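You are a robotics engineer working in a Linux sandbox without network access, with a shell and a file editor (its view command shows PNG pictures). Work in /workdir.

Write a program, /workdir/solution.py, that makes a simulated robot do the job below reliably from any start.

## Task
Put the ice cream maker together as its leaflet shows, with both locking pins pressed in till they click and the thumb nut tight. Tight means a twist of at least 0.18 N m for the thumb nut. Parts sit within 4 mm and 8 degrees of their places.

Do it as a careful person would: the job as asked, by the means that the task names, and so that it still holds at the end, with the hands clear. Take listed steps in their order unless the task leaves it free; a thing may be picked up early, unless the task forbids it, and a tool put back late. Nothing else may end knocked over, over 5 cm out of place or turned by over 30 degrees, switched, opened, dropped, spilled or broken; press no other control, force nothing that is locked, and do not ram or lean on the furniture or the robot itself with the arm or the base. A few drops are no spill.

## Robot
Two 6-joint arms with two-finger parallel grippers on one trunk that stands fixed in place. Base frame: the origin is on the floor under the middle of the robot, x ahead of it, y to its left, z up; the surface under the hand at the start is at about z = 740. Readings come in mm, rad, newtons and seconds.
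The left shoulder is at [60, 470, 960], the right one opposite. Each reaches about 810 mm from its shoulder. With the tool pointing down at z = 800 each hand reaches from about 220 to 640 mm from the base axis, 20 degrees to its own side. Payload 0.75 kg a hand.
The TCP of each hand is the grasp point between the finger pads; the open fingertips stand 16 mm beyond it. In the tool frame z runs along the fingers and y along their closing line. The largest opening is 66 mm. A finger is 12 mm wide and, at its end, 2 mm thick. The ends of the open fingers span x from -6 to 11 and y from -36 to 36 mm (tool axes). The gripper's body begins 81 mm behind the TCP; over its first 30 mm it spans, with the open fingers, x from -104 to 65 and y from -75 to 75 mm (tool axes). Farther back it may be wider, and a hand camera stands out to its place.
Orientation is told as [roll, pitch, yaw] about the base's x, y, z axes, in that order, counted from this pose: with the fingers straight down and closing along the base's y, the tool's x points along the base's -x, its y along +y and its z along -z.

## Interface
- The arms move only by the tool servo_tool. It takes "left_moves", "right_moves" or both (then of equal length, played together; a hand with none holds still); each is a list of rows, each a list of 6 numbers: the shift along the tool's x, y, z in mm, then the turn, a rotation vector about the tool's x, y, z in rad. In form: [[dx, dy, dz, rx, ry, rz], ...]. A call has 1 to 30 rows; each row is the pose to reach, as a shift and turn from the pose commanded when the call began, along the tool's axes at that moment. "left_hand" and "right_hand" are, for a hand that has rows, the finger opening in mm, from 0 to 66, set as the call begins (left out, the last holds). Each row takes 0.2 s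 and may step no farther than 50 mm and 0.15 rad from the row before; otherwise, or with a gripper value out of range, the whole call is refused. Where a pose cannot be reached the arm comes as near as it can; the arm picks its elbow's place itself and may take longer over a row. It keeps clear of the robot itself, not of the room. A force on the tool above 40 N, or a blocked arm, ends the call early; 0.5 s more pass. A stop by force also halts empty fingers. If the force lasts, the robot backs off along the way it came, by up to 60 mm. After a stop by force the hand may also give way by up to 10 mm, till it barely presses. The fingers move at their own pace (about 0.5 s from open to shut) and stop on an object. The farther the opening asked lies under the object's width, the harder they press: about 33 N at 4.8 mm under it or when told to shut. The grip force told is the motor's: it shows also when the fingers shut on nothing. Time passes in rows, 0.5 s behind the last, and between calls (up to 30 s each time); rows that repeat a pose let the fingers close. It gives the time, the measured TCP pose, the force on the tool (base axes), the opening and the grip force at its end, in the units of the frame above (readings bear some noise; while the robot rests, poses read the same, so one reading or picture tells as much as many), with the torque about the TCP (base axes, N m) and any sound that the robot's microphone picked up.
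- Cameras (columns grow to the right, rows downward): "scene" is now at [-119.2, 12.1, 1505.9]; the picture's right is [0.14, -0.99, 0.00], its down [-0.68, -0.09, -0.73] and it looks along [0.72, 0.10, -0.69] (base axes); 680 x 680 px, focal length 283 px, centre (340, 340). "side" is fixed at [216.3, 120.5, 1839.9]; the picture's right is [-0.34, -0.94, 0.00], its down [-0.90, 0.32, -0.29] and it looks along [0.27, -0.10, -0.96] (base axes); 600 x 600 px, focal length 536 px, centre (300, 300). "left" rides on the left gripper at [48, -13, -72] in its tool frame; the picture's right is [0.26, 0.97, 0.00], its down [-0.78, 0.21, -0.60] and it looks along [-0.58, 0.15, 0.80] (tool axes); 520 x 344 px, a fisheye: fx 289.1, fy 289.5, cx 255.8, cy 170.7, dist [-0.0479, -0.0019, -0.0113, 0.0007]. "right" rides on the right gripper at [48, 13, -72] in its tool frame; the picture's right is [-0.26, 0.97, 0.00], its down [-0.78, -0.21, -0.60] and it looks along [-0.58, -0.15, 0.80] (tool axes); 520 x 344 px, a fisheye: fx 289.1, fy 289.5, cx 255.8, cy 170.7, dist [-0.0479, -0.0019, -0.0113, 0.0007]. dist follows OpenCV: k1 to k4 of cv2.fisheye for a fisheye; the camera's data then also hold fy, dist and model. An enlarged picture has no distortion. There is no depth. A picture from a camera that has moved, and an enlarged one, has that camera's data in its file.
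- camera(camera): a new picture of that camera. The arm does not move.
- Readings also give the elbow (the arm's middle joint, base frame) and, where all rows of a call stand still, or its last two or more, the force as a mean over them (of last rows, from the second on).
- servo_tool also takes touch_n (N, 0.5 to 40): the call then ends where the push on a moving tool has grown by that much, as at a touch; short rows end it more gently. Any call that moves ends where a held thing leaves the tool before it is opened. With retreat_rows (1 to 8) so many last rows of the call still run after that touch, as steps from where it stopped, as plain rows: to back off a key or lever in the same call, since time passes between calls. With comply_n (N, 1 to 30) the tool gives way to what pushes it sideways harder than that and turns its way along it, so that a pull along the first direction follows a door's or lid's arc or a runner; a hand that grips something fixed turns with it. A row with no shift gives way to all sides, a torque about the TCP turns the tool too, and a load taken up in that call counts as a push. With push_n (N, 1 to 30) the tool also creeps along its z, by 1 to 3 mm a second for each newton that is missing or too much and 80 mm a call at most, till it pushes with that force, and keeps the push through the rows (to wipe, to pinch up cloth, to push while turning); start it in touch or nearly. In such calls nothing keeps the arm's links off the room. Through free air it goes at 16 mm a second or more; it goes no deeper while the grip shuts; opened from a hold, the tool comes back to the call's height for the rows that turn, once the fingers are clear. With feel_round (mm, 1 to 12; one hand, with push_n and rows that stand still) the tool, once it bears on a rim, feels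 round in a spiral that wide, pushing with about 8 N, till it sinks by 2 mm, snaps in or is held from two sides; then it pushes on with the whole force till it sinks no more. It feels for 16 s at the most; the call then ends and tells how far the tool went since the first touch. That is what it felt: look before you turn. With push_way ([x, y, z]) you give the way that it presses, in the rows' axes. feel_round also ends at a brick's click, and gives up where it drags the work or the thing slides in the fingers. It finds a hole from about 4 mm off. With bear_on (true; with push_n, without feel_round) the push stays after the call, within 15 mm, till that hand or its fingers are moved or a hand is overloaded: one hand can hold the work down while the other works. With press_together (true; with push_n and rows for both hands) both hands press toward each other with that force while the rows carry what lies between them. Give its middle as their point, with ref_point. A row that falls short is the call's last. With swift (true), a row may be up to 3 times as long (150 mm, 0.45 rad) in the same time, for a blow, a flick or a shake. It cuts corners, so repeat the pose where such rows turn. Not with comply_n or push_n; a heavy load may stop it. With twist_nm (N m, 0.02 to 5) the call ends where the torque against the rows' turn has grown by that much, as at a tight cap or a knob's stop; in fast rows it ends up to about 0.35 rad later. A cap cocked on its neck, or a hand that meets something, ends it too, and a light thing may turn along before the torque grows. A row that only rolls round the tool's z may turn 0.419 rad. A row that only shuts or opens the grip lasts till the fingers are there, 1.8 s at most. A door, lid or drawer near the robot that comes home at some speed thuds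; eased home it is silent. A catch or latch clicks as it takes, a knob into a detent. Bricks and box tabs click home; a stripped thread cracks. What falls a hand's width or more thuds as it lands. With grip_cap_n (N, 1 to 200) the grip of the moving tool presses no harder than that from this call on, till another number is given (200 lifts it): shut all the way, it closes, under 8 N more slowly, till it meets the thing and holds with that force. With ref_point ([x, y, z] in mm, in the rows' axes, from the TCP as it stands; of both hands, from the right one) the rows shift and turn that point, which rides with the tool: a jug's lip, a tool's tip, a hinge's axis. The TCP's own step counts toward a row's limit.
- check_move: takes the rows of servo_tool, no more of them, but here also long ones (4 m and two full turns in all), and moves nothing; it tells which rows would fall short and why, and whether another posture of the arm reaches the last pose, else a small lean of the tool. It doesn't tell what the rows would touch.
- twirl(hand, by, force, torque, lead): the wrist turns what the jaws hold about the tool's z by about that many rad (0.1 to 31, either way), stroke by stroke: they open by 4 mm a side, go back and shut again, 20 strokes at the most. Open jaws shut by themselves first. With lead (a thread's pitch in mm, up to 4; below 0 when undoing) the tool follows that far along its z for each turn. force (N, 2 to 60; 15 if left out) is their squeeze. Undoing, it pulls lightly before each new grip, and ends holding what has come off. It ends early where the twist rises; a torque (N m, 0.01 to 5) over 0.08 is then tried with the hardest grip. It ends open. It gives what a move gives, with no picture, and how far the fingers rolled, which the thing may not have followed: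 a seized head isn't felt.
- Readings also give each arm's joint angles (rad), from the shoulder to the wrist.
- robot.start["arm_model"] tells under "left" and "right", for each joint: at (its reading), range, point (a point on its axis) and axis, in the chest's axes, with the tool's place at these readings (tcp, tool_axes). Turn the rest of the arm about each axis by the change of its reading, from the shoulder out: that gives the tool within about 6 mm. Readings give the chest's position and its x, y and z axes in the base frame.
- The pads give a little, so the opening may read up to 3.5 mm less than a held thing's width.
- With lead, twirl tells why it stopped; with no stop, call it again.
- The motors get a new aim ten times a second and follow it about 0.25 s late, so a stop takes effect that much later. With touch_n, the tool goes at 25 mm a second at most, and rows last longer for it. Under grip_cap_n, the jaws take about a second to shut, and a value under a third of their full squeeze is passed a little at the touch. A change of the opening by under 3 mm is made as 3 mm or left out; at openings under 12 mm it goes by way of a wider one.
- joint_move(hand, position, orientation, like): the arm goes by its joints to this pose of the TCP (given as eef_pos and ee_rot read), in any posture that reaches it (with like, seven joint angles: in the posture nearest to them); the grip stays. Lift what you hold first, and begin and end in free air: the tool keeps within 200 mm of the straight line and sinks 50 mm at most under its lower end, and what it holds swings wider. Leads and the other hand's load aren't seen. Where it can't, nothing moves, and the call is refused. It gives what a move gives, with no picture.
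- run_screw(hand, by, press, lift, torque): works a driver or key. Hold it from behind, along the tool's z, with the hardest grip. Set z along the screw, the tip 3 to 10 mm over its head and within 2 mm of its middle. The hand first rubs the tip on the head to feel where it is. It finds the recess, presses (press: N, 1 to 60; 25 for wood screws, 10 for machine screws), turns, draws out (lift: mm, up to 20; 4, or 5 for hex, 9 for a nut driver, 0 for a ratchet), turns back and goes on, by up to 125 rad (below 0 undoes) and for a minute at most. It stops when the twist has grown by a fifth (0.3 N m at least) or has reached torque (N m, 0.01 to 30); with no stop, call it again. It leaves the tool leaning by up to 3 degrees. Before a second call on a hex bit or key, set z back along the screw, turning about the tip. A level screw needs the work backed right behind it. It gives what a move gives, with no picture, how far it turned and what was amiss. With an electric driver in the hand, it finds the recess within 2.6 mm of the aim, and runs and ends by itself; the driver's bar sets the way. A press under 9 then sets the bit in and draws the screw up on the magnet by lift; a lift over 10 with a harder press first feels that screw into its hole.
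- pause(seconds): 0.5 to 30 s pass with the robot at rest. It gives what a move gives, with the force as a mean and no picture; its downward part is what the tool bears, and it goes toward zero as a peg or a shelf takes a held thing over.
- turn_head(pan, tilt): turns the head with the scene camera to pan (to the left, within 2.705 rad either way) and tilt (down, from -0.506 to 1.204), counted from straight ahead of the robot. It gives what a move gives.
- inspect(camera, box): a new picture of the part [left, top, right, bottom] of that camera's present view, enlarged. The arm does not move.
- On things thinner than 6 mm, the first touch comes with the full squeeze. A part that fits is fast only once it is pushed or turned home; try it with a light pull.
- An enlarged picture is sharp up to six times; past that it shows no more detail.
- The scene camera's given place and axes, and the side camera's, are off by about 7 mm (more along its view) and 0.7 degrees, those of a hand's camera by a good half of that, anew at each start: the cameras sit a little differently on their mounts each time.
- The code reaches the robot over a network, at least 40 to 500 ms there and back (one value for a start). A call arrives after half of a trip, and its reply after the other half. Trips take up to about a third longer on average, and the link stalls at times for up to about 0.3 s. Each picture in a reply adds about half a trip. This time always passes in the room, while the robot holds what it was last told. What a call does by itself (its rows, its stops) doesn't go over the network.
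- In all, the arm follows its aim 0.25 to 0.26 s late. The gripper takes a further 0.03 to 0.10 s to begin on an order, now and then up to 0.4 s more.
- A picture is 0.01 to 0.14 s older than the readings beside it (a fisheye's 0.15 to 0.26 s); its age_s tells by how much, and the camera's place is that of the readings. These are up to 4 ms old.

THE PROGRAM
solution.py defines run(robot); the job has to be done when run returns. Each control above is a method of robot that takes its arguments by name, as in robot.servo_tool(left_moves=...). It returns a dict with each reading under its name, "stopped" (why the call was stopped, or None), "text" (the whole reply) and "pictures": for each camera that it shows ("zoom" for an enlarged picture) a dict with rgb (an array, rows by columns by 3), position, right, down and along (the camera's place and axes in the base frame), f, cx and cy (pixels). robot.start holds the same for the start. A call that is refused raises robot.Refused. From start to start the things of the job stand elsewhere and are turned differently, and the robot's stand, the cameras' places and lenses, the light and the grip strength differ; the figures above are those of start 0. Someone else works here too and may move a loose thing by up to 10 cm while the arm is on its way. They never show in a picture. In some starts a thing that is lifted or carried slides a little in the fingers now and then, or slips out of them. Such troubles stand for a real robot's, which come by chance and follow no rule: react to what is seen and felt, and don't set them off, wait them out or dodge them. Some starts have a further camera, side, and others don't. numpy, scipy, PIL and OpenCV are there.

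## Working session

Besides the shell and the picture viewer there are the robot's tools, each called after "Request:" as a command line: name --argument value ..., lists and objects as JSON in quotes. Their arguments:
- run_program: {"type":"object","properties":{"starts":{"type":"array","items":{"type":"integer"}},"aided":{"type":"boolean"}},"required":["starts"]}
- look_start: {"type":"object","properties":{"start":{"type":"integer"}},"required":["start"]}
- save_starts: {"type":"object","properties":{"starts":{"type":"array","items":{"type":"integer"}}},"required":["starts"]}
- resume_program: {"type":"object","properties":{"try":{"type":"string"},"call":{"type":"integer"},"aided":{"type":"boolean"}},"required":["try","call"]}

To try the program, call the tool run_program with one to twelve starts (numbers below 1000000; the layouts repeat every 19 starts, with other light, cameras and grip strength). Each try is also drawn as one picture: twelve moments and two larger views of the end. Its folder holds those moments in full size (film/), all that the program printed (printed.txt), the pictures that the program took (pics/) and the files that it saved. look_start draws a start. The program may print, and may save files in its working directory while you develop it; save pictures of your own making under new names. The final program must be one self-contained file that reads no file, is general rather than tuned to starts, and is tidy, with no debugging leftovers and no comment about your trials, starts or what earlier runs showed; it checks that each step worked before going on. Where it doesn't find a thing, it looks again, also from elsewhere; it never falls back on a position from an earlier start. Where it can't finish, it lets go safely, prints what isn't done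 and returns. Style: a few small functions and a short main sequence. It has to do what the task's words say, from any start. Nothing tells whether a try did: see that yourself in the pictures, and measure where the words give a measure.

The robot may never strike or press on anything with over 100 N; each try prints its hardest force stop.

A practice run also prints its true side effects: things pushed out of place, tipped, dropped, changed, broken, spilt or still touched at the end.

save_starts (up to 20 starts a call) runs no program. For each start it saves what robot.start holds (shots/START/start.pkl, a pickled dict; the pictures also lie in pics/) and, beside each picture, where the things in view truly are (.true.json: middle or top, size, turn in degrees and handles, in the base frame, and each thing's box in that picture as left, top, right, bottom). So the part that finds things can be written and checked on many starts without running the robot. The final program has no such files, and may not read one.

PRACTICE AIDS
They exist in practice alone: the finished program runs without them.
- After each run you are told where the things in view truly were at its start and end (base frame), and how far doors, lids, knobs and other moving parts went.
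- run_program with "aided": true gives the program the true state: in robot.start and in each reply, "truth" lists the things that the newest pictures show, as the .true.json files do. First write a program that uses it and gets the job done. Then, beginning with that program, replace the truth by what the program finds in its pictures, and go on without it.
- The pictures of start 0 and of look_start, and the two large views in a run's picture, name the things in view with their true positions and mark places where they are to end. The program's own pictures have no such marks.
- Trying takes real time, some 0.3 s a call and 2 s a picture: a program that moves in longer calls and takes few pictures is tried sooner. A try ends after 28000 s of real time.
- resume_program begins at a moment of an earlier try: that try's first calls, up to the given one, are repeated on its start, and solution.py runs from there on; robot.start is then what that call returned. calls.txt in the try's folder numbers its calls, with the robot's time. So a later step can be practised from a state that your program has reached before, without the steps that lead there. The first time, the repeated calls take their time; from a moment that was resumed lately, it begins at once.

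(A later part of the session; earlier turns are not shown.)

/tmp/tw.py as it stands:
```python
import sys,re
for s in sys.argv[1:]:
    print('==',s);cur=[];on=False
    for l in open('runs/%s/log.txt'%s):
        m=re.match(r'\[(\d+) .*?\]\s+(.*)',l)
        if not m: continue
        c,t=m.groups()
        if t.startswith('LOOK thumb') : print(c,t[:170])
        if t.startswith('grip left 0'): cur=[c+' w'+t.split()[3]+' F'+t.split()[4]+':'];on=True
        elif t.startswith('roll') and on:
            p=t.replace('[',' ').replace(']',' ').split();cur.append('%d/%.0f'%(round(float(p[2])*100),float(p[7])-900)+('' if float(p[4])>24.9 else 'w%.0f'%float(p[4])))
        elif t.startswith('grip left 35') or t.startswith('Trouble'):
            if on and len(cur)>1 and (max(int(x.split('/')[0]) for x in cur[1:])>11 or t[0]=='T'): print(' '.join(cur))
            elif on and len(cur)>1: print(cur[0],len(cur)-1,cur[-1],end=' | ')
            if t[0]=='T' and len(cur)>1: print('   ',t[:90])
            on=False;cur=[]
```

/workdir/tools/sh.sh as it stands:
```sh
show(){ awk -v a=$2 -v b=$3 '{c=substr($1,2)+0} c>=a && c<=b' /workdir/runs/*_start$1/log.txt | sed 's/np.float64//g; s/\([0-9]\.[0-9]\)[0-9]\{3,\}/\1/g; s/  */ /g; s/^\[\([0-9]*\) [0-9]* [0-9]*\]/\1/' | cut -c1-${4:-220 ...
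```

Request:
run_program --starts '[171,173,175,177,178,179,180,182,186,187,188,189]' --aided true

```text
start 171: the program ran to its end; ended at 2498 s after 591 calls; force stops 0; side effects: none; picture: runs/036_start171/film.png
truly, at the start (base frame, mm): ice cream tub middle [461.0, 93.0, 818.0], turned -11.0 degrees; ice pack middle [542.0, 445.0, 808.0], turned 0.0 degrees; ice pack middle [629.0, 429.0, 802.0], turned -45.0 degrees; ice pack middle [541.0, 325.0, 808.0], turned 0.0 degrees; ice pack middle [541.0, 265.0, 808.0], turned 0.0 degrees; cream can middle [413.0, -277.0, 803.0], turned 59.0 degrees; dasher middle [560.0, -254.0, 831.0], turned -89.0 degrees; cream can lid middle [492.0, -122.0, 757.0], turned 22.0 degrees; cross bar middle [345.0, 423.0, 764.0], turned 114.0 degrees; hand crank middle [497.0, -248.0, 775.0], turned -96.0 degrees; locking pin middle [466.0, 381.0, 757.0], turned 26.0 degrees; locking pin middle [494.0, 451.0, 756.0], turned 90.0 degrees; thumb nut middle [451.0, 286.0, 754.0], turned 180.0 degrees; cream can tray middle [494.0, -195.0, 753.0], turned -89.0 degrees
truly, at the end (base frame, mm): ice cream tub middle [310.0, 16.0, 818.0], turned -5.0 degrees; ice pack middle [274.0, 58.0, 816.0], turned -141.0 degrees; ice pack middle [346.0, -28.0, 816.0], turned -140.0 degrees; ice pack middle [267.0, -21.0, 816.0], turned -50.0 degrees; ice pack middle [354.0, 50.0, 816.0], turned -51.0 degrees; cream can middle [311.0, 17.0, 811.0], turned 95.0 degrees; dasher middle [462.0, -287.0, 770.0], turned 45.0 degrees; cream can lid middle [492.0, -121.0, 757.0], turned 22.0 degrees; cross bar middle [342.0, 424.0, 764.0], turned 114.0 degrees; hand crank middle [502.0, -247.0, 775.0], turned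 -87.0 degrees; locking pin middle [470.0, 368.0, 757.0], turned 26.0 degrees; locking pin middle [492.0, 450.0, 756.0], turned 89.0 degrees; thumb nut middle [447.0, 286.0, 754.0], turned 179.0 degrees; ice pack tray middle [453.0, 356.0, 755.0], turned -91.0 degrees
Trying again: the left arm stopped: stopped in row 6 (left hand): the held thing left the tool; the commanded pose is now the measured one
  at call 149
Trying again: the left arm stopped: stopped in row 8 (left hand): the held thing left the tool; the commanded pose is now the measured one
  at call 199
Trying again: the dasher is not where it should be
  at call 251
PUT ASIDE dasher
Trying again: the dasher is not where it was
  at call 267
Trying again: no dasher is to be seen
  at call 320
Trying again: no dasher is to be seen
  at call 373
Trying again: no dasher is to be seen
  at call 426
Trying again: no dasher is to be seen
  at call 479
Trying again: no dasher is to be seen
  at call 532
Trying again: no dasher is to be seen
  at call 585
Not fitted: dasher, lid, cross bar, locking pin, crank, thumb nut
calls 591 pics 250 clock 2495.90 real 8579

start 173: the program ran to its end; ended at 1543 s after 777 calls; force stops 0; side effects: none; picture: runs/036_start173/film.png
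truly, at the start (base frame, mm): ice cream tub middle [450.0, 27.0, 818.0], turned 95.0 degrees; ice pack middle [598.0, 310.0, 802.0], turned 116.0 degrees; ice pack middle [603.0, 387.0, 802.0], turned -43.0 degrees; ice pack middle [505.0, 275.0, 808.0], turned 0.0 degrees; ice pack middle [456.0, 228.0, 808.0], turned 65.0 degrees; cream can middle [485.0, -185.0, 803.0], turned -90.0 degrees; dasher middle [485.0, -305.0, 831.0], turned -90.0 degrees; cream can lid middle [360.0, -180.0, 757.0], turned -90.0 degrees; cross bar middle [335.0, 305.0, 765.0], turned -90.0 degrees; hand crank middle [388.0, -280.0, 775.0], turned -149.0 degrees; locking pin middle [401.0, 316.0, 756.0], turned 115.0 degrees; locking pin middle [268.0, 299.0, 748.0], turned -158.0 degrees; thumb nut middle [396.0, 252.0, 754.0], turned 171.0 degrees; cream can tray middle [420.0, -245.0, 753.0], turned -90.0 degrees; ice pack tray middle [420.0, 305.0, 755.0], turned -90.0 degrees
truly, at the end (base frame, mm): ice cream tub middle [317.0, 5.0, 818.0], turned 100.0 degrees; ice pack middle [364.0, -29.0, 816.0], turned 55.0 degrees; ice pack middle [284.0, -42.0, 816.0], turned 146.0 degrees; ice pack middle [271.0, 37.0, 816.0], turned -124.0 degrees; ice pack middle [348.0, 51.0, 816.0], turned -35.0 degrees; cream can middle [317.0, 6.0, 811.0], turned -74.0 degrees; dasher middle [318.0, 6.0, 843.0], turned -81.0 degrees; cream can lid middle [317.0, 6.0, 873.0], turned -86.0 degrees; cross bar middle [318.0, 6.0, 896.0], turned 100.0 degrees; hand crank middle [324.0, -22.0, 935.0], turned -78.0 degrees; locking pin middle [299.0, 103.0, 894.0], turned 75.0 degrees; locking pin middle [335.0, -93.0, 895.0], turned 170.0 degrees; thumb nut middle [318.0, 6.0, 926.0], turned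 -112.0 degrees; ice pack tray middle [419.0, 305.0, 755.0], turned -90.0 degrees
calls 777 pics 157 clock 1543.20 real 7971

start 175: the program ran to its end; ended at 1551 s after 747 calls; force stops 0; side effects: none; picture: runs/036_start175/film.png
truly, at the start (base frame, mm): ice cream tub middle [488.0, 57.0, 818.0], turned -174.0 degrees; ice pack middle [653.0, 375.0, 802.0], turned -146.0 degrees; ice pack middle [470.0, 464.0, 808.0], turned -167.0 degrees; ice pack middle [448.0, 310.0, 808.0], turned 25.0 degrees; ice pack middle [555.0, 265.0, 808.0], turned 0.0 degrees; cream can middle [488.0, -185.0, 803.0], turned 32.0 degrees; dasher middle [636.0, -277.0, 825.0], turned -104.0 degrees; cream can lid middle [363.0, -174.0, 757.0], turned -84.0 degrees; cross bar middle [385.0, 355.0, 765.0], turned -90.0 degrees; hand crank middle [412.0, -288.0, 775.0], turned 159.0 degrees; locking pin middle [559.0, 325.0, 767.0], turned -97.0 degrees; locking pin middle [503.0, 333.0, 756.0], turned 38.0 degrees; thumb nut middle [553.0, 211.0, 751.0], turned -68.0 degrees; cream can tray middle [429.0, -232.0, 753.0], turned -84.0 degrees; ice pack tray middle [470.0, 355.0, 755.0], turned -90.0 degrees
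truly, at the end (base frame, mm): ice cream tub middle [338.0, 12.0, 818.0], turned -170.0 degrees; ice pack middle [384.0, -22.0, 816.0], turned -125.0 degrees; ice pack middle [369.0, 57.0, 816.0], turned 145.0 degrees; ice pack middle [293.0, 43.0, 816.0], turned 55.0 degrees; ice pack middle [306.0, -35.0, 816.0], turned -35.0 degrees; cream can middle [338.0, 11.0, 811.0], turned 51.0 degrees; dasher middle [337.0, 11.0, 843.0], turned 4.0 degrees; cream can lid middle [337.0, 11.0, 873.0], turned 178.0 degrees; cross bar middle [337.0, 11.0, 896.0], turned -170.0 degrees; hand crank middle [309.0, 7.0, 935.0], turned -174.0 degrees; locking pin middle [239.0, -5.0, 894.0], turned -145.0 degrees; locking pin middle [436.0, 29.0, 894.0], turned -74.0 degrees; thumb nut middle [337.0, 11.0, 926.0], turned -103.0 degrees; ice pack tray middle [474.0, 357.0, 755.0], turned -90.0 degrees
Trying again: the left hand does not get to its place
  at call 398
PUT ASIDE locking pin
Trying again: the left arm stopped: stopped in row 14 (left hand): the held thing left the tool; the commanded pose is now the measured one
  at call 417
calls 747 pics 163 clock 1550.90 real 7566

start 177: the program ran to its end; ended at 1625 s after 759 calls; force stops 1, the hardest at 43 N; side effects: none; picture: runs/036_start177/film.png
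truly, at the start (base frame, mm): ice cream tub middle [518.0, 45.0, 818.0], turned -1.0 degrees; ice pack middle [652.0, 363.0, 802.0], turned -19.0 degrees; ice pack middle [642.0, 305.0, 802.0], turned 9.0 degrees; ice pack middle [555.0, 275.0, 808.0], turned 0.0 degrees; ice pack middle [555.0, 215.0, 808.0], turned 0.0 degrees; cream can middle [535.0, -185.0, 803.0], turned -90.0 degrees; dasher middle [648.0, -318.0, 825.0], turned -124.0 degrees; cream can lid middle [398.0, -161.0, 757.0], turned -25.0 degrees; cross bar middle [354.0, 398.0, 764.0], turned 73.0 degrees; hand crank middle [409.0, -334.0, 775.0], turned 47.0 degrees; locking pin middle [505.0, 321.0, 756.0], turned -46.0 degrees; locking pin middle [448.0, 402.0, 757.0], turned -1.0 degrees; thumb nut middle [493.0, 229.0, 754.0], turned 3.0 degrees; cream can tray middle [470.0, -245.0, 753.0], turned -90.0 degrees
truly, at the end (base frame, mm): ice cream tub middle [313.0, 2.0, 818.0], turned 0.0 degrees; ice pack middle [352.0, 41.0, 816.0], turned 137.0 degrees; ice pack middle [275.0, -39.0, 816.0], turned -44.0 degrees; ice pack middle [274.0, 41.0, 816.0], turned -134.0 degrees; ice pack middle [353.0, -39.0, 816.0], turned 45.0 degrees; cream can middle [313.0, 1.0, 811.0], turned -69.0 degrees; dasher middle [313.0, 1.0, 843.0], turned -7.0 degrees; cream can lid middle [312.0, 1.0, 873.0], turned -10.0 degrees; cross bar middle [313.0, 1.0, 896.0], turned 0.0 degrees; hand crank middle [284.0, 3.0, 935.0], turned 175.0 degrees; locking pin middle [213.0, 1.0, 894.0], turned 168.0 degrees; locking pin middle [413.0, 3.0, 894.0], turned -18.0 degrees; thumb nut middle [313.0, 1.0, 926.0], turned -102.0 degrees
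PUT ASIDE ice pack
PUT ASIDE locking pin
PUT ASIDE locking pin
Trying again: the left arm is held back
  at call 747
calls 759 pics 157 clock 1623.60 real 7957

start 178: the program ran to its end; ended at 1706 s after 705 calls; force stops 0; side effects: none; picture: runs/036_start178/film.png
truly, at the start (base frame, mm): ice cream tub middle [453.0, 72.0, 818.0], turned -91.0 degrees; ice pack middle [393.0, 395.0, 808.0], turned -8.0 degrees; ice pack middle [573.0, 444.0, 802.0], turned 100.0 degrees; ice pack middle [505.0, 325.0, 808.0], turned 0.0 degrees; ice pack middle [505.0, 265.0, 808.0], turned 0.0 degrees; cream can middle [594.0, -163.0, 797.0], turned -16.0 degrees; dasher middle [472.0, -275.0, 831.0], turned -87.0 degrees; cream can lid middle [363.0, -128.0, 757.0], turned 5.0 degrees; cross bar middle [272.0, 340.0, 755.0], turned 90.0 degrees; hand crank middle [356.0, -277.0, 775.0], turned 50.0 degrees; locking pin middle [375.0, 344.0, 756.0], turned 36.0 degrees; locking pin middle [445.0, 409.0, 756.0], turned 93.0 degrees; thumb nut middle [424.0, 311.0, 754.0], turned 57.0 degrees; cream can tray middle [403.0, -219.0, 753.0], turned -87.0 degrees; ice pack tray middle [420.0, 355.0, 755.0], turned -90.0 degrees
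truly, at the end (base frame, mm): ice cream tub middle [308.0, 10.0, 818.0], turned -86.0 degrees; ice pack middle [351.0, -27.0, 816.0], turned -132.0 degrees; ice pack middle [267.0, 47.0, 816.0], turned 48.0 degrees; ice pack middle [345.0, 52.0, 816.0], turned -42.0 degrees; ice pack middle [272.0, -32.0, 816.0], turned -41.0 degrees; cream can middle [309.0, 11.0, 811.0], turned 15.0 degrees; dasher middle [310.0, 11.0, 843.0], turned -93.0 degrees; cream can lid middle [309.0, 11.0, 873.0], turned -93.0 degrees; cross bar middle [309.0, 11.0, 896.0], turned -86.0 degrees; hand crank middle [309.0, -17.0, 935.0], turned -92.0 degrees; locking pin middle [302.0, 110.0, 894.0], turned 45.0 degrees; locking pin middle [314.0, -90.0, 895.0], turned 162.0 degrees; thumb nut middle [310.0, 11.0, 926.0], turned 174.0 degrees; ice pack tray middle [422.0, 355.0, 755.0], turned -90.0 degrees
PUT ASIDE locking pin
calls 705 pics 153 clock 1705.50 real 8160

start 179: the program ran to its end; ended at 1396 s after 712 calls; force stops 0; side effects: none; picture: runs/036_start179/film.png
truly, at the start (base frame, mm): ice cream tub middle [416.0, -70.0, 818.0], turned -91.0 degrees; ice pack middle [592.0, 275.0, 802.0], turned 178.0 degrees; ice pack middle [417.0, 225.0, 808.0], turned 179.0 degrees; ice pack middle [505.0, 175.0, 808.0], turned 0.0 degrees; ice pack middle [407.0, 175.0, 808.0], turned -179.0 degrees; cream can middle [485.0, -285.0, 803.0], turned -90.0 degrees; dasher middle [597.0, -330.0, 825.0], turned 15.0 degrees; cream can lid middle [363.0, -267.0, 757.0], turned -38.0 degrees; cross bar middle [335.0, 205.0, 765.0], turned -90.0 degrees; hand crank middle [331.0, -411.0, 775.0], turned 87.0 degrees; locking pin middle [604.0, 202.0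, 748.0], turned 135.0 degrees; locking pin middle [415.0, 315.0, 756.0], turned 27.0 degrees; thumb nut middle [503.0, 346.0, 751.0], turned -13.0 degrees; ice pack tray middle [420.0, 205.0, 755.0], turned -90.0 degrees; cream can tray middle [420.0, -345.0, 753.0], turned -90.0 degrees
truly, at the end (base frame, mm): ice cream tub middle [321.0, -7.0, 818.0], turned -95.0 degrees; ice pack middle [279.0, -42.0, 816.0], turned 130.0 degrees; ice pack middle [365.0, 28.0, 816.0], turned 130.0 degrees; ice pack middle [359.0, -50.0, 816.0], turned 41.0 degrees; ice pack middle [285.0, 37.0, 816.0], turned -140.0 degrees; cream can middle [321.0, -6.0, 811.0], turned -55.0 degrees; dasher middle [322.0, -6.0, 843.0], turned 77.0 degrees; cream can lid middle [321.0, -6.0, 873.0], turned -21.0 degrees; cross bar middle [322.0, -6.0, 896.0], turned 85.0 degrees; hand crank middle [318.0, -34.0, 935.0], turned -98.0 degrees; locking pin middle [312.0, -106.0, 894.0], turned 153.0 degrees; locking pin middle [329.0, 93.0, 894.0], turned 48.0 degrees; thumb nut middle [322.0, -6.0, 926.0], turned -115.0 degrees; cream can tray middle [420.0, -345.0, 753.0], turned -90.0 degrees
Trying again: the cross bar has turned too far in the fingers
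  at call 277
PUT ASIDE cross bar
calls 712 pics 156 clock 1396.00 real 6940

start 180: the program ran to its end; ended at 2035 s after 841 calls; force stops 0; side effects: none; picture: runs/036_start180/film.png
truly, at the start (base frame, mm): ice cream tub middle [424.0, -16.0, 818.0], turned -91.0 degrees; ice pack middle [386.0, 349.0, 808.0], turned -94.0 degrees; ice pack middle [605.0, 312.0, 802.0], turned -33.0 degrees; ice pack middle [505.0, 225.0, 808.0], turned 0.0 degrees; ice pack middle [440.0, 194.0, 808.0], turned 65.0 degrees; cream can middle [450.0, -286.0, 803.0], turned 174.0 degrees; dasher middle [452.0, -370.0, 831.0], turned -96.0 degrees; cream can lid middle [342.0, -232.0, 757.0], turned -96.0 degrees; cross bar middle [279.0, 313.0, 756.0], turned 90.0 degrees; hand crank middle [311.0, -309.0, 775.0], turned -33.0 degrees; locking pin middle [343.0, 291.0, 756.0], turned -149.0 degrees; locking pin middle [448.0, 271.0, 757.0], turned 119.0 degrees; thumb nut middle [391.0, 185.0, 754.0], turned 86.0 degrees; cream can tray middle [394.0, -303.0, 753.0], turned -96.0 degrees; ice pack tray middle [420.0, 255.0, 755.0], turned -90.0 degrees; ice cream maker leaflet middle [757.0, -25.0, 873.0], turned -103.0 degrees
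truly, at the end (base frame, mm): ice cream tub middle [323.0, -4.0, 818.0], turned -101.0 degrees; ice pack middle [371.0, 27.0, 816.0], turned -56.0 degrees; ice pack middle [276.0, -36.0, 816.0], turned 124.0 degrees; ice pack middle [355.0, -52.0, 816.0], turned 34.0 degrees; ice pack middle [291.0, 42.0, 816.0], turned 34.0 degrees; cream can middle [324.0, -3.0, 811.0], turned -153.0 degrees; dasher middle [324.0, -3.0, 844.0], turned -113.0 degrees; cream can lid middle [323.0, -3.0, 873.0], turned -88.0 degrees; cross bar middle [323.0, -3.0, 896.0], turned -101.0 degrees; hand crank middle [315.0, -30.0, 935.0], turned -107.0 degrees; locking pin middle [342.0, 95.0, 894.0], turned 65.0 degrees; locking pin middle [304.0, -102.0, 895.0], turned 37.0 degrees; thumb nut middle [323.0, -3.0, 926.0], turned -11.0 degrees; cream can tray middle [394.0, -303.0, 753.0], turned -96.0 degrees
PUT ASIDE locking pin
Trying again: the left hand does not get to its place
  at call 790
calls 841 pics 164 clock 2034.80 real 9973

start 182: the program ran to its end; ended at 1645 s after 732 calls; force stops 0; side effects: none; picture: runs/036_start182/film.png
truly, at the start (base frame, mm): ice cream tub middle [507.0, 81.0, 818.0], turned -93.0 degrees; ice pack middle [428.0, 456.0, 808.0], turned 94.0 degrees; ice pack middle [555.0, 385.0, 808.0], turned 0.0 degrees; ice pack middle [555.0, 325.0, 808.0], turned 0.0 degrees; ice pack middle [555.0, 265.0, 808.0], turned 0.0 degrees; cream can middle [493.0, -175.0, 803.0], turned -87.0 degrees; dasher middle [629.0, -149.0, 825.0], turned 39.0 degrees; cream can lid middle [368.0, -176.0, 757.0], turned -87.0 degrees; cross bar middle [385.0, 355.0, 765.0], turned -90.0 degrees; hand crank middle [418.0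, -284.0, 775.0], turned 55.0 degrees; locking pin middle [607.0, 373.0, 754.0], turned 19.0 degrees; locking pin middle [606.0, 412.0, 754.0], turned 8.0 degrees; thumb nut middle [477.0, 281.0, 754.0], turned 110.0 degrees; cream can tray middle [431.0, -238.0, 753.0], turned -87.0 degrees; ice pack tray middle [470.0, 355.0, 755.0], turned -90.0 degrees
truly, at the end (base frame, mm): ice cream tub middle [317.0, 8.0, 818.0], turned -65.0 degrees; ice pack middle [264.0, 27.0, 816.0], turned 70.0 degrees; ice pack middle [338.0, 59.0, 816.0], turned -20.0 degrees; ice pack middle [299.0, -46.0, 816.0], turned -20.0 degrees; ice pack middle [370.0, -13.0, 816.0], turned 70.0 degrees; cream can middle [318.0, 9.0, 811.0], turned -53.0 degrees; dasher middle [319.0, 8.0, 843.0], turned 106.0 degrees; cream can lid middle [318.0, 9.0, 873.0], turned -69.0 degrees; cross bar middle [318.0, 8.0, 896.0], turned 115.0 degrees; hand crank middle [329.0, -19.0, 935.0], turned -70.0 degrees; locking pin middle [275.0, 99.0, 894.0], turned 9.0 degrees; locking pin middle [359.0, -83.0, 895.0], turned 113.0 degrees; thumb nut middle [319.0, 8.0, 926.0], turned -113.0 degrees; ice pack tray middle [471.0, 357.0, 755.0], turned -90.0 degrees
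Trying again: the left arm stopped: stopped in row 29 (left hand): the held thing left the tool; the commanded pose is now the measured one
  at call 39
PUT ASIDE locking pin
Trying again: the locking pin is not where it was
  at call 429
calls 732 pics 163 clock 1644.80 real 8079

start 186: the program ran to its end; ended at 2064 s after 806 calls; force stops 0; side effects: none; picture: runs/036_start186/film.png
truly, at the start (base frame, mm): ice cream tub middle [476.0, 23.0, 818.0], turned -87.0 degrees; ice pack middle [623.0, 296.0, 802.0], turned 66.0 degrees; ice pack middle [656.0, 379.0, 802.0], turned 167.0 degrees; ice pack middle [555.0, 275.0, 808.0], turned 0.0 degrees; ice pack middle [555.0, 215.0, 808.0], turned 0.0 degrees; cream can middle [535.0, -185.0, 803.0], turned -90.0 degrees; dasher middle [535.0, -305.0, 831.0], turned -90.0 degrees; cream can lid middle [410.0, -180.0, 757.0], turned -90.0 degrees; cross bar middle [338.0, 380.0, 761.0], turned -70.0 degrees; hand crank middle [392.0, -272.0, 775.0], turned 78.0 degrees; locking pin middle [556.0, 393.0, 756.0], turned -94.0 degrees; locking pin middle [431.0, 303.0, 756.0], turned 136.0 degrees; thumb nut middle [341.0, 164.0, 751.0], turned 23.0 degrees; cream can tray middle [470.0, -245.0, 753.0], turned -90.0 degrees
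truly, at the end (base frame, mm): ice cream tub middle [306.0, 5.0, 818.0], turned -81.0 degrees; ice pack middle [352.0, -30.0, 816.0], turned 54.0 degrees; ice pack middle [339.0, 49.0, 816.0], turned 144.0 degrees; ice pack middle [261.0, 36.0, 816.0], turned -126.0 degrees; ice pack middle [273.0, -41.0, 816.0], turned -36.0 degrees; cream can middle [306.0, 6.0, 811.0], turned -61.0 degrees; dasher middle [305.0, 6.0, 843.0], turned -84.0 degrees; cream can lid middle [306.0, 7.0, 873.0], turned -71.0 degrees; cross bar middle [306.0, 6.0, 896.0], turned 99.0 degrees; hand crank middle [310.0, -22.0, 935.0], turned -81.0 degrees; locking pin middle [291.0, 104.0, 894.0], turned 20.0 degrees; locking pin middle [322.0, -93.0, 894.0], turned 104.0 degrees; thumb nut middle [305.0, 6.0, 926.0], turned -81.0 degrees
Trying again: the tub is not where it was
  at call 33
Trying again: the locking pin is not where it was
  at call 359
FISH OUT
PUT ASIDE locking pin
PUT ASIDE locking pin
calls 806 pics 173 clock 2063.30 real 9613

start 187: the program ran to its end; ended at 1762 s after 767 calls; force stops 0; side effects: none; picture: runs/036_start187/film.png
truly, at the start (base frame, mm): ice cream tub middle [416.0, 28.0, 818.0], turned 157.0 degrees; ice pack middle [603.0, 377.0, 802.0], turned -63.0 degrees; ice pack middle [597.0, 290.0, 802.0], turned 36.0 degrees; ice pack middle [505.0, 275.0, 808.0], turned 0.0 degrees; ice pack middle [505.0, 215.0, 808.0], turned 0.0 degrees; cream can middle [461.0, -209.0, 803.0], turned 52.0 degrees; dasher middle [485.0, -305.0, 831.0], turned -90.0 degrees; cream can lid middle [360.0, -180.0, 757.0], turned -90.0 degrees; cross bar middle [335.0, 305.0, 765.0], turned -90.0 degrees; hand crank middle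 [337.0, -305.0, 775.0], turned 92.0 degrees; locking pin middle [288.0, 367.0, 756.0], turned -177.0 degrees; locking pin middle [255.0, 344.0, 749.0], turned -69.0 degrees; thumb nut middle [430.0, 265.0, 754.0], turned 81.0 degrees; ice pack tray middle [420.0, 305.0, 755.0], turned -90.0 degrees; cream can tray middle [420.0, -245.0, 753.0], turned -90.0 degrees
truly, at the end (base frame, mm): ice cream tub middle [316.0, 9.0, 818.0], turned 162.0 degrees; ice pack middle [365.0, 33.0, 816.0], turned -64.0 degrees; ice pack middle [265.0, -18.0, 816.0], turned -63.0 degrees; ice pack middle [291.0, 58.0, 816.0], turned 26.0 degrees; ice pack middle [340.0, -41.0, 816.0], turned 27.0 degrees; cream can middle [315.0, 9.0, 811.0], turned 71.0 degrees; dasher middle [314.0, 9.0, 843.0], turned -25.0 degrees; cream can lid middle [315.0, 9.0, 873.0], turned -178.0 degrees; cross bar middle [315.0, 9.0, 896.0], turned 162.0 degrees; hand crank middle [288.0, 19.0, 935.0], turned 159.0 degrees; locking pin middle [411.0, -23.0, 895.0], turned 38.0 degrees; locking pin middle [221.0, 41.0, 894.0], turned -66.0 degrees; thumb nut middle [314.0, 9.0, 926.0], turned -162.0 degrees; ice pack tray middle [422.0, 302.0, 755.0], turned -89.0 degrees
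Trying again: the left arm stopped: stopped in row 5 (left hand): the held thing left the tool; the commanded pose is now the measured one
  at call 282
PUT ASIDE locking pin
PUT ASIDE locking pin
Trying again: the left arm stopped: stopped in row 8 (left hand): the held thing left the tool; the commanded pose is now the measured one
  at call 543
calls 767 pics 169 clock 1762.30 real 8392

start 188: the program ran to its end; ended at 1626 s after 734 calls; force stops 0; side effects: none; picture: runs/036_start188/film.png
truly, at the start (base frame, mm): ice cream tub middle [399.0, 23.0, 818.0], turned 18.0 degrees; ice pack middle [461.0, 405.0, 808.0], turned -105.0 degrees; ice pack middle [596.0, 331.0, 802.0], turned 52.0 degrees; ice pack middle [505.0, 275.0, 808.0], turned 0.0 degrees; ice pack middle [505.0, 215.0, 808.0], turned 0.0 degrees; cream can middle [588.0, -269.0, 797.0], turned 138.0 degrees; dasher middle [483.0, -304.0, 831.0], turned -90.0 degrees; cream can lid middle [359.0, -179.0, 757.0], turned -90.0 degrees; cross bar middle [335.0, 305.0, 765.0], turned -90.0 degrees; hand crank middle [394.0, -295.0, 775.0], turned 90.0 degrees; locking pin middle [218.0, 372.0, 751.0], turned -161.0 degrees; locking pin middle [438.0, 296.0, 756.0], turned 150.0 degrees; thumb nut middle [415.0, 235.0, 754.0], turned 180.0 degrees; ice pack tray middle [420.0, 305.0, 755.0], turned -90.0 degrees; cream can tray middle [418.0, -244.0, 753.0], turned -90.0 degrees
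truly, at the end (base frame, mm): ice cream tub middle [322.0, -2.0, 818.0], turned 18.0 degrees; ice pack middle [272.0, 25.0, 816.0], turned -117.0 degrees; ice pack middle [298.0, -51.0, 816.0], turned -25.0 degrees; ice pack middle [349.0, 48.0, 816.0], turned -27.0 degrees; ice pack middle [373.0, -29.0, 816.0], turned 63.0 degrees; cream can middle [323.0, -2.0, 811.0], turned 175.0 degrees; dasher middle [323.0, -3.0, 843.0], turned 11.0 degrees; cream can lid middle [323.0, -2.0, 873.0], turned -77.0 degrees; cross bar middle [324.0, -2.0, 896.0], turned -162.0 degrees; hand crank middle [296.0, -11.0, 935.0], turned -164.0 degrees; locking pin middle [227.0, -33.0, 894.0], turned 135.0 degrees; locking pin middle [418.0, 29.0, 894.0], turned 91.0 degrees; thumb nut middle [323.0, -3.0, 926.0], turned 3.0 degrees; ice pack tray middle [420.0, 305.0, 755.0], turned -90.0 degrees
PUT ASIDE locking pin
Trying again: the left hand does not get to its place
  at call 583
Trying again: the crank is not where it was
  at call 602
calls 734 pics 164 clock 1625.70 real 7696

start 189: the program ran to its end; ended at 1437 s after 688 calls; force stops 0; side effects: none; picture: runs/036_start189/film.png
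truly, at the start (base frame, mm): ice cream tub middle [424.0, 48.0, 818.0], turned -11.0 degrees; ice pack middle [463.0, 381.0, 808.0], turned 127.0 degrees; ice pack middle [607.0, 312.0, 802.0], turned 155.0 degrees; ice pack middle [505.0, 275.0, 808.0], turned 0.0 degrees; ice pack middle [505.0, 215.0, 808.0], turned 0.0 degrees; cream can middle [590.0, -199.0, 797.0], turned -72.0 degrees; dasher middle [458.0, -301.0, 831.0], turned -95.0 degrees; cream can lid middle [344.0, -167.0, 757.0], turned -95.0 degrees; cross bar middle [335.0, 305.0, 765.0], turned -90.0 degrees; hand crank middle [369.0, -283.0, 775.0], turned -168.0 degrees; locking pin middle [401.0, 394.0, 756.0], turned -123.0 degrees; locking pin middle [415.0, 305.0, 767.0], turned -180.0 degrees; thumb nut middle [442.0, 244.0, 754.0], turned -42.0 degrees; cream can tray middle [398.0, -236.0, 753.0], turned -95.0 degrees; ice pack tray middle [420.0, 305.0, 755.0], turned -90.0 degrees
truly, at the end (base frame, mm): ice cream tub middle [313.0, 10.0, 818.0], turned -7.0 degrees; ice pack middle [278.0, 55.0, 816.0], turned 38.0 degrees; ice pack middle [357.0, 43.0, 816.0], turned 128.0 degrees; ice pack middle [269.0, -25.0, 816.0], turned -52.0 degrees; ice pack middle [346.0, -34.0, 816.0], turned 38.0 degrees; cream can middle [311.0, 10.0, 811.0], turned -50.0 degrees; dasher middle [311.0, 9.0, 843.0], turned -11.0 degrees; cream can lid middle [311.0, 10.0, 873.0], turned -167.0 degrees; cross bar middle [311.0, 9.0, 896.0], turned 173.0 degrees; hand crank middle [283.0, 13.0, 935.0], turned 172.0 degrees; locking pin middle [412.0, -2.0, 895.0], turned 93.0 degrees; locking pin middle [213.0, 22.0, 894.0], turned 128.0 degrees; thumb nut middle [311.0, 9.0, 926.0], turned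 85.0 degrees; ice pack tray middle [419.0, 305.0, 755.0], turned -90.0 degrees
Trying again: the right hand does not get to its place
  at call 54
calls 688 pics 152 clock 1437.10 real 6820
```

```bash
cd /workdir; . tools/sh.sh; show 171 225 275 190 | grep -v "pic .*tray\| move"; for s in 173 175 177 178 179 180 182 186 187 188 189; do python3 /tmp/tw.py 036_start$s | grep -v LOOK | sed 's/^[0-9]* w.*| //' | cut -c1-200; done
```

```text
226 pic 74 left f591 tub 0.74 [-0.4 0. -0.5 0.1 0. 0.2]
226 pic 74 left f591 ice pack 0.98 [ 0. 0.1 -0.1 -0. -0. 0.1]
226 pic 75 scene f1958 tub 0.77 [ 0.3 0.2 0. -0. -0. -0.1]
226 pic 75 scene f1958 ice pack 0.96 [ 0.1 -0.1 0. 0. 0. -0. ]
226 LOOK ice pack [-1.1 -0.7 78.6 -0.1 0.2 0. ] base [312.5 15.3 739.8 0.1 -0.1 174.7] hand [ -3.7 0.9 -121.7 0.5 0.5 -90. ] TRUE ([355.0, 51.0, 894.0], -50.0, 0) est-true [ 1.8 -0.4 0.9]
227 AIM ice pack (75, 1.2) [ 0.7 0.5 74.4 0.1 -0.1 0. ]
231 SINK ice pack (63,) True [-0.4 -0.9 60.9 -0. 0. -0.2]
235 SINK ice pack (-4, 4) False [-1.9 -0.5 0.8 -0.1 0.5 0.1]
239 pic 76 left f838 tub 0.71 [-0.6 0.5 -0.3 0.2 -0.1 0.2]
239 pic 76 left f838 ice pack 0.98 [ 0.2 1.8 0.2 -0.1 -0.4 -0.3]
239 pic 77 scene f1958 tub 0.75 [ 0.2 -0.1 0. -0. -0. -0.1]
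239 pic 77 scene f1958 ice pack 0.98 [ 0. -0.1 0.2 0. -0. -0.1]
239 LOOK ice pack [-1. 1. 1.4 -0.3 0.1 -0.2] base [312.6 15.2 739.8 0.1 -0.1 174.7] hand TRUE ([353.0, 50.0, 817.0], -50.0, 0) est-true [ 2.3 -0.5 0.7]
239 SEATED ice pack [-1. 1. 1.4 -0.3 0.1 -0.2]
239 CHECKPOINT 5_239 call 239
239 plan right dasher [ 564. -254. 745.] cost 0.72 w 11.60 29.60 pitch 16 q [ 0.5 0.6 1.3 -0.2 1. 0.8] [ 1.1 0.5 1.3 0. 1. -0.2] 0.4s
242 pic 78 right f625 dasher 0.73 [-0.5 0.2 -0. -0.1 -0.3 0. ]
242 SIGHT dasher tilt 0 TRUE ([560.0, -254.0, 831.0], -89.0, 0) est-true [ 3.7 0.2 -0.2]
244 pic 79 right f485 dasher 0.78 [-0.3 0. -0. -0. -0.1 -0. ]
244 SIGHT dasher tilt 0 TRUE ([560.0, -254.0, 831.0], -89.0, 0) est-true [ 3.8 0.4 -0.2]
247 grip right 0 11.20 33.40 [2.2, 1.0, 0.9]
251 pic 80 right f468 tub 0.74 [-0.7 -0.7 1.7 0. 0.1 -0.5]
251 pic 80 right f468 dasher 0.28 [ 0. 0. 0. 0. -0. -0.]
251 pic 81 scene f1958 tub 0.68 [ 0.3 0.3 0. -0. 0. 0.1]
251 pic 81 scene f1958 dasher 0.34 [-0. 0. 0. 0. -0. 0.]
251 Trouble: the dasher is not where it should be
251 TROUBLE in look the dasher is not where it should be
251 CHECKPOINT trouble_251 call 251
253 grip right 0 7.30 33.30 [-1.2, -0.9, 1.2]
254 plan right dasher [313. 15. 940.] cost 102.27 w 7.30 17.30 pitch 16 q [ 1.1 0.5 0.7 0. 1.6 -0.1] [ 0.4 0.3 1.7 0.3 1.1 -1.9] 0.0s
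254 PUT ASIDE dasher
258 SINK dasher (-4, 4) False [ 4. -2.7 21.4 -0.4 -0.8 0.1]
263 pic 82 scene f1069 tub 0.87 [ 0. 0. 0. -0. -0. 0.1]
265 CHECKPOINT 5_265 call 265
265 plan right dasher [ 423. -272. 746.] cost 0.71 w 11.60 29.60 pitch 16 q [ 0.4 0.3 1.7 0.3 1.1 -1.9] [ 1.1 0.5 1.3 0. 1. -0.2] 0.5s
267 pic 85 right f635 dasher 0.18 [ 0. 0. 0. -0. -0. -0.]
267 Trouble: the dasher is not where it was
267 CHECKPOINT trouble_267 call 267
271 pic 86 scene f1069 tub 0.87 [ 0. 0. 0. -0. -0. 0.]
273 CHECKPOINT 5_273 call 273
== 036_start173
731 w26.00 F33.20: 5/39 4/39 6/39 32/38
743 w26.30 F33.10: 12/38 17/38 19/37 24/36 25/36 27/36
756 w26.30 F33.10: 23/38 19/37 39/37
766 w26.20 F32.80: 36/38
== 036_start175
668 w26.20 F30.00: 7/40 3/40 4/39 7/39 8/39 1/39 11/38 4/38 2/38 7/38 20/37
687 w25.50 F30.20: 41/40
694 w26.20 F30.20: 14/40 14/38 18/38 23/38 24/38 31/38
708 w26.20 F30.00: 33/39
717 w26.20 F30.20: 25/36
726 w26.20 F29.80: 23/35
735 w26.20 F29.80: 32/40
== 036_start177
548 w25.80 F32.30: 4/89 1/89 4/89 4/89 -6/87 -1/49 7/48 -6/49 5/47 -3/49 8/45 -3/48 7/45 6/45 3/45 4/44 6/44 4/44 3/44 7/44 5/44 -2/44 6/41 4/41 2/40 4/40 8/40 3/40 7/40 7/40 6/40 6/40 3/40 6/40 -6/40
    Trouble: the left arm is held back
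== 036_start178
660 w26.20 F32.90: 7/40 6/40 3/40 5/40 7/40 22/39 26/38
674 w26.20 F33.10: 15/38 44/38
682 w25.50 F33.10: 16/39 16/39 23/39 19/39 29/39
693 w25.30 F32.40: 33/39
== 036_start179
658 w25.80 F30.90: 5/39 6/39 8/39 6/39 7/38 5/38 4/38 31/38
674 w26.40 F31.20: 11/41 16/41 6/40 17/39
684 w25.50 F30.90: 24/39 29/39
693 w25.20 F31.20: 29/37
700 w26.40 F31.00: 32/36
== 036_start180
662 w25.80 F32.60: 10/39 3/39 10/39 6/39 13/38 7/38 10/38
680 w26.60 F33.00: 5/42 9/42 12/42 15/42 10/41 10/41 5/41 6/40 5/40
696 w26.60 F33.00: 1/41 4/41 9/41 8/41 12/40 10/40 6/40 11/39 8/39 4/39 4/38
732 w25.50 F33.20: 9/40 4/40 6/39 6/39 9/39 8/38 12/38 7/38 5/38 7/37
750 w26.00 F32.50: 8/41 1/41 3/41 7/40 8/40 11/40 12/40 17/39 17/39 21/39 23/39 27/39
772 w26.60 F32.90: 16/38 28/37
781 w25.80 F32.90: 38/38
829 w26.60 F33.20: 34/35
== 036_start182
689 w26.00 F32.80: 7/39 -2/39 5/39 10/38 36/38
700 w26.20 F32.80: 14/39 21/39 19/39 17/38 20/37 27/37
713 w26.20 F32.60: 29/38
720 w25.30 F33.10: 38/39
== 036_start186
763 w25.70 F33.10: 4/41 5/41 4/41 14/41 12/41 17/41 20/40 27/40
778 w26.10 F32.70: 28/40
785 w26.10 F33.30: 30/38
794 w26.40 F32.60: 28/37
== 036_start187
== 036_start188
690 w25.70 F33.10: 5/39 2/39 16/39 29/39 45/39
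701 w26.30 F32.50: 12/39 20/39 28/38 29/38 31/38
713 w25.40 F32.70: 28/40 37/40
722 w25.40 F33.00: 44/38
== 036_start189
```

View /workdir/runs/036_start171/film.png

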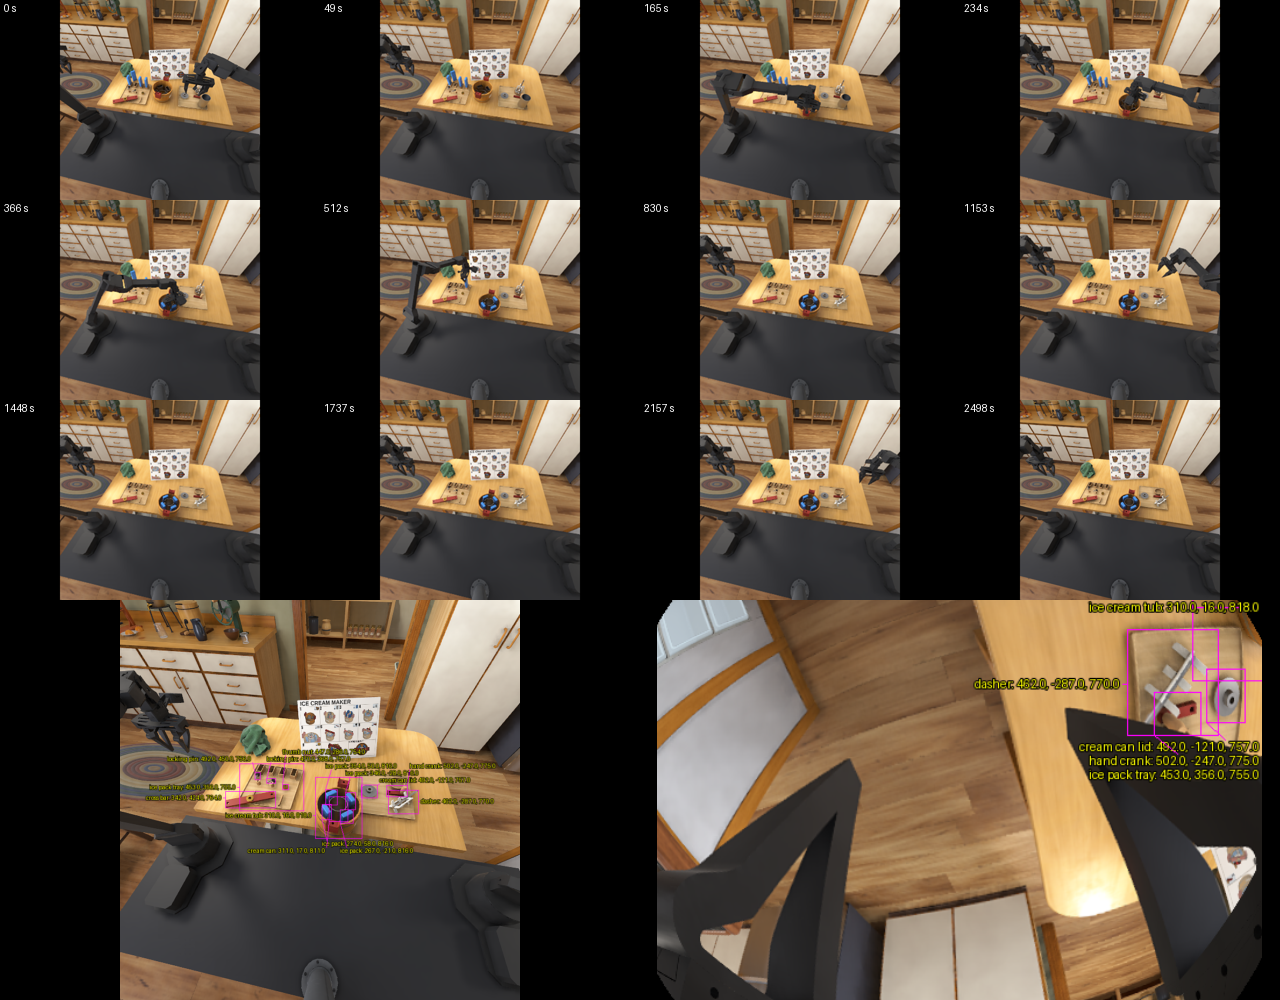

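```bash
cd /workdir; . tools/sh.sh; show 177 640 759 150 | grep -v " pic " | grep -v "^[0-9]* roll -2.6" | tail -75
```

```text
649 roll -1.70 0.04 -1.70 25.10 [313. 3.7 940.6]
650 roll -1.25 0.02 -1.25 25.10 [313.1 3.9 940.5]
651 roll -0.80 0.04 -0.80 25.10 [313.3 4.1 940.3]
652 roll -0.35 0.08 -0.35 25.10 [313.4 3.9 940.3]
653 roll 0.10 0.03 0.10 25.10 [313.6 3.7 940.4]
654 roll 0.55 0.07 0.55 25.10 [313.8 3.5 940.3]
655 roll 1.00 0.07 1.00 25.10 [313.9 3.3 940.1]
656 roll 1.45 0.06 1.45 25.10 [314. 3.2 940. ]
657 roll 1.90 0.06 1.89 25.10 [314. 2.8 939.7]
658 roll 2.35 0.03 2.35 25.10 [313.8 2.7 939.6]
659 roll 2.60 0.06 2.59 25.10 [313.8 2.8 939.5]
661 grip right 35 35.30 0.10 [-1.1, -0.6, -0.6]
665 move right 1 [312. 3. 940.] err [-0.6 0.3 -1.1] w 35.30
666 grip right 0 26.20 33.00 [3.9, 10.3, 1.5]
668 roll -2.15 0.08 -2.16 25.80 [312.2 3.6 940.6]
669 roll -1.70 0.07 -1.70 25.80 [312.3 4. 940.6]
670 roll -1.25 0.03 -1.25 25.80 [312.1 3.9 940.5]
671 roll -0.80 0.05 -0.81 25.80 [312.5 4.3 940.4]
672 roll -0.35 0.06 -0.36 25.80 [312.9 4.4 940.3]
673 roll 0.10 0.06 0.10 25.80 [313.5 4.2 940.3]
674 roll 0.55 0.09 0.55 25.80 [313.9 3.8 940.2]
675 roll 1.00 0.04 0.99 25.80 [314.3 3.5 940.3]
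676 roll 1.45 0.09 1.44 25.80 [314.5 3.2 940.1]
677 roll 1.90 0.09 1.89 25.80 [314.5 3.1 939.7]
678 roll 2.35 0.05 2.35 25.80 [314.1 3. 939.6]
679 roll 2.60 0.05 2.59 25.80 [313.6 3.1 939.6]
681 grip right 35 35.00 0.00 [1.1, 4.3, -0.8]
685 grip right 0 26.20 33.20 [6.0, 10.0, 3.4]
687 roll -2.15 0.06 -2.16 26.20 [314.1 4.1 941. ]
688 roll -1.70 0.07 -1.71 26.20 [314. 4. 940.9]
689 roll -1.25 0.04 -1.26 26.20 [313.9 3.9 940.8]
690 roll -0.80 0.03 -0.81 26.20 [313.9 4.2 940.7]
691 roll -0.35 0.03 -0.36 26.20 [314. 4.3 940.6]
692 roll 0.10 0.06 0.09 26.20 [313.9 4.3 940.4]
693 roll 0.55 0.04 0.54 26.20 [314.1 4.3 940.3]
694 roll 1.00 0.07 0.99 26.20 [314.1 4.2 940.1]
695 roll 1.45 0.08 1.44 26.20 [314.1 4.1 939.9]
696 roll 1.90 0.06 1.89 26.20 [314.4 3.9 939.7]
697 roll 2.35 0.08 2.34 26.20 [314.3 3.9 939.6]
698 roll 2.60 0.08 2.59 26.20 [314.2 3.8 939.5]
700 grip right 35 35.30 0.00 [-1.4, -2.6, -1.1]
704 move right 1 [313. 4. 940.] err [0.1 0.9 0.3] w 35.30
705 grip right 0 26.20 32.80 [-1.1, -1.6, 0.3]
707 roll -2.15 0.07 -2.15 25.80 [313.1 3.2 940. ]
708 roll -1.70 0.03 -1.71 25.80 [313. 3.3 940. ]
709 roll -1.25 0.07 -1.25 25.80 [313.1 3.4 939.9]
710 roll -0.80 0.13 -0.81 25.80 [313.4 3.5 939.9]
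711 roll -0.35 0.16 -0.36 25.80 [313.4 3.4 939.8]
712 roll -0.10 0.20 -0.11 25.80 [313.5 3.4 939.8]
713 roll 0.15 0.22 0.13 25.80 [313.6 3.3 939.7]
714 roll 0.40 0.27 0.39 25.80 [313.6 3.2 939.6]
715 roll 0.65 0.25 0.63 25.80 [313.7 3.1 939.5]
716 roll 0.90 0.36 0.87 25.80 [313.8 3. 939.4]
718 grip right 35 35.00 0.10 [5.6, 7.7, 0.4]
722 grip right 0 25.50 33.00 [-0.7, -0.7, -0.2]
724 roll -2.15 0.34 -2.17 25.10 [313.9 2.9 940.4]
726 grip right 35 35.30 0.10 [-0.6, -1.1, -0.2]
729 move right 1 [313. 2. 940.] err [ 0.2 -0.7 0.2] w 35.30
730 grip right 0 26.20 32.80 [-5.1, -8.8, -1.4]
732 roll -2.15 0.34 -2.17 25.50 [311.1 2.5 937.6]
734 grip right 35 35.30 0.10 [-1.5, -3.8, -0.5]
737 grip right 0 26.20 32.60 [1.7, 4.7, 0.4]
739 roll -2.15 0.35 -2.18 25.50 [310.7 2.6 936.9]
741 grip right 35 35.30 0.10 [-0.3, -1.0, 0.4]
742 move right 5 [311. 2. 993.] err [ 0.1 -0. 5.7] w 35.30
743 move left 1 [246. 6. 938.] err [1.2 0.7 4.8] w 35.00
744 move left 5 [196. 5. 943.] err [-0.1 0.4 4.4] w 35.00
747 Trouble: the left arm is held back
747 CHECKPOINT trouble_747 call 747
749 Trouble: the left arm is held back
750 TEXT servo_tool ["left joints allow a turn about the tool's z of: [5.061, -1.047]", 'stops so far: 1, the hardest at 43 N', 'stopped in row 11 (le
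750 Trouble: the left arm stopped: stopped in row 11 (left hand): the force on the tool passed its limit at 43 N (the readings are from after the stop
752 move left 32 [ 300. 562. 1089.] err [0.3 2.1 8.9] w 35.00
755 Trouble: the right arm is held back
759 calls 759 pics 157 clock 1623.60 real 7957
```

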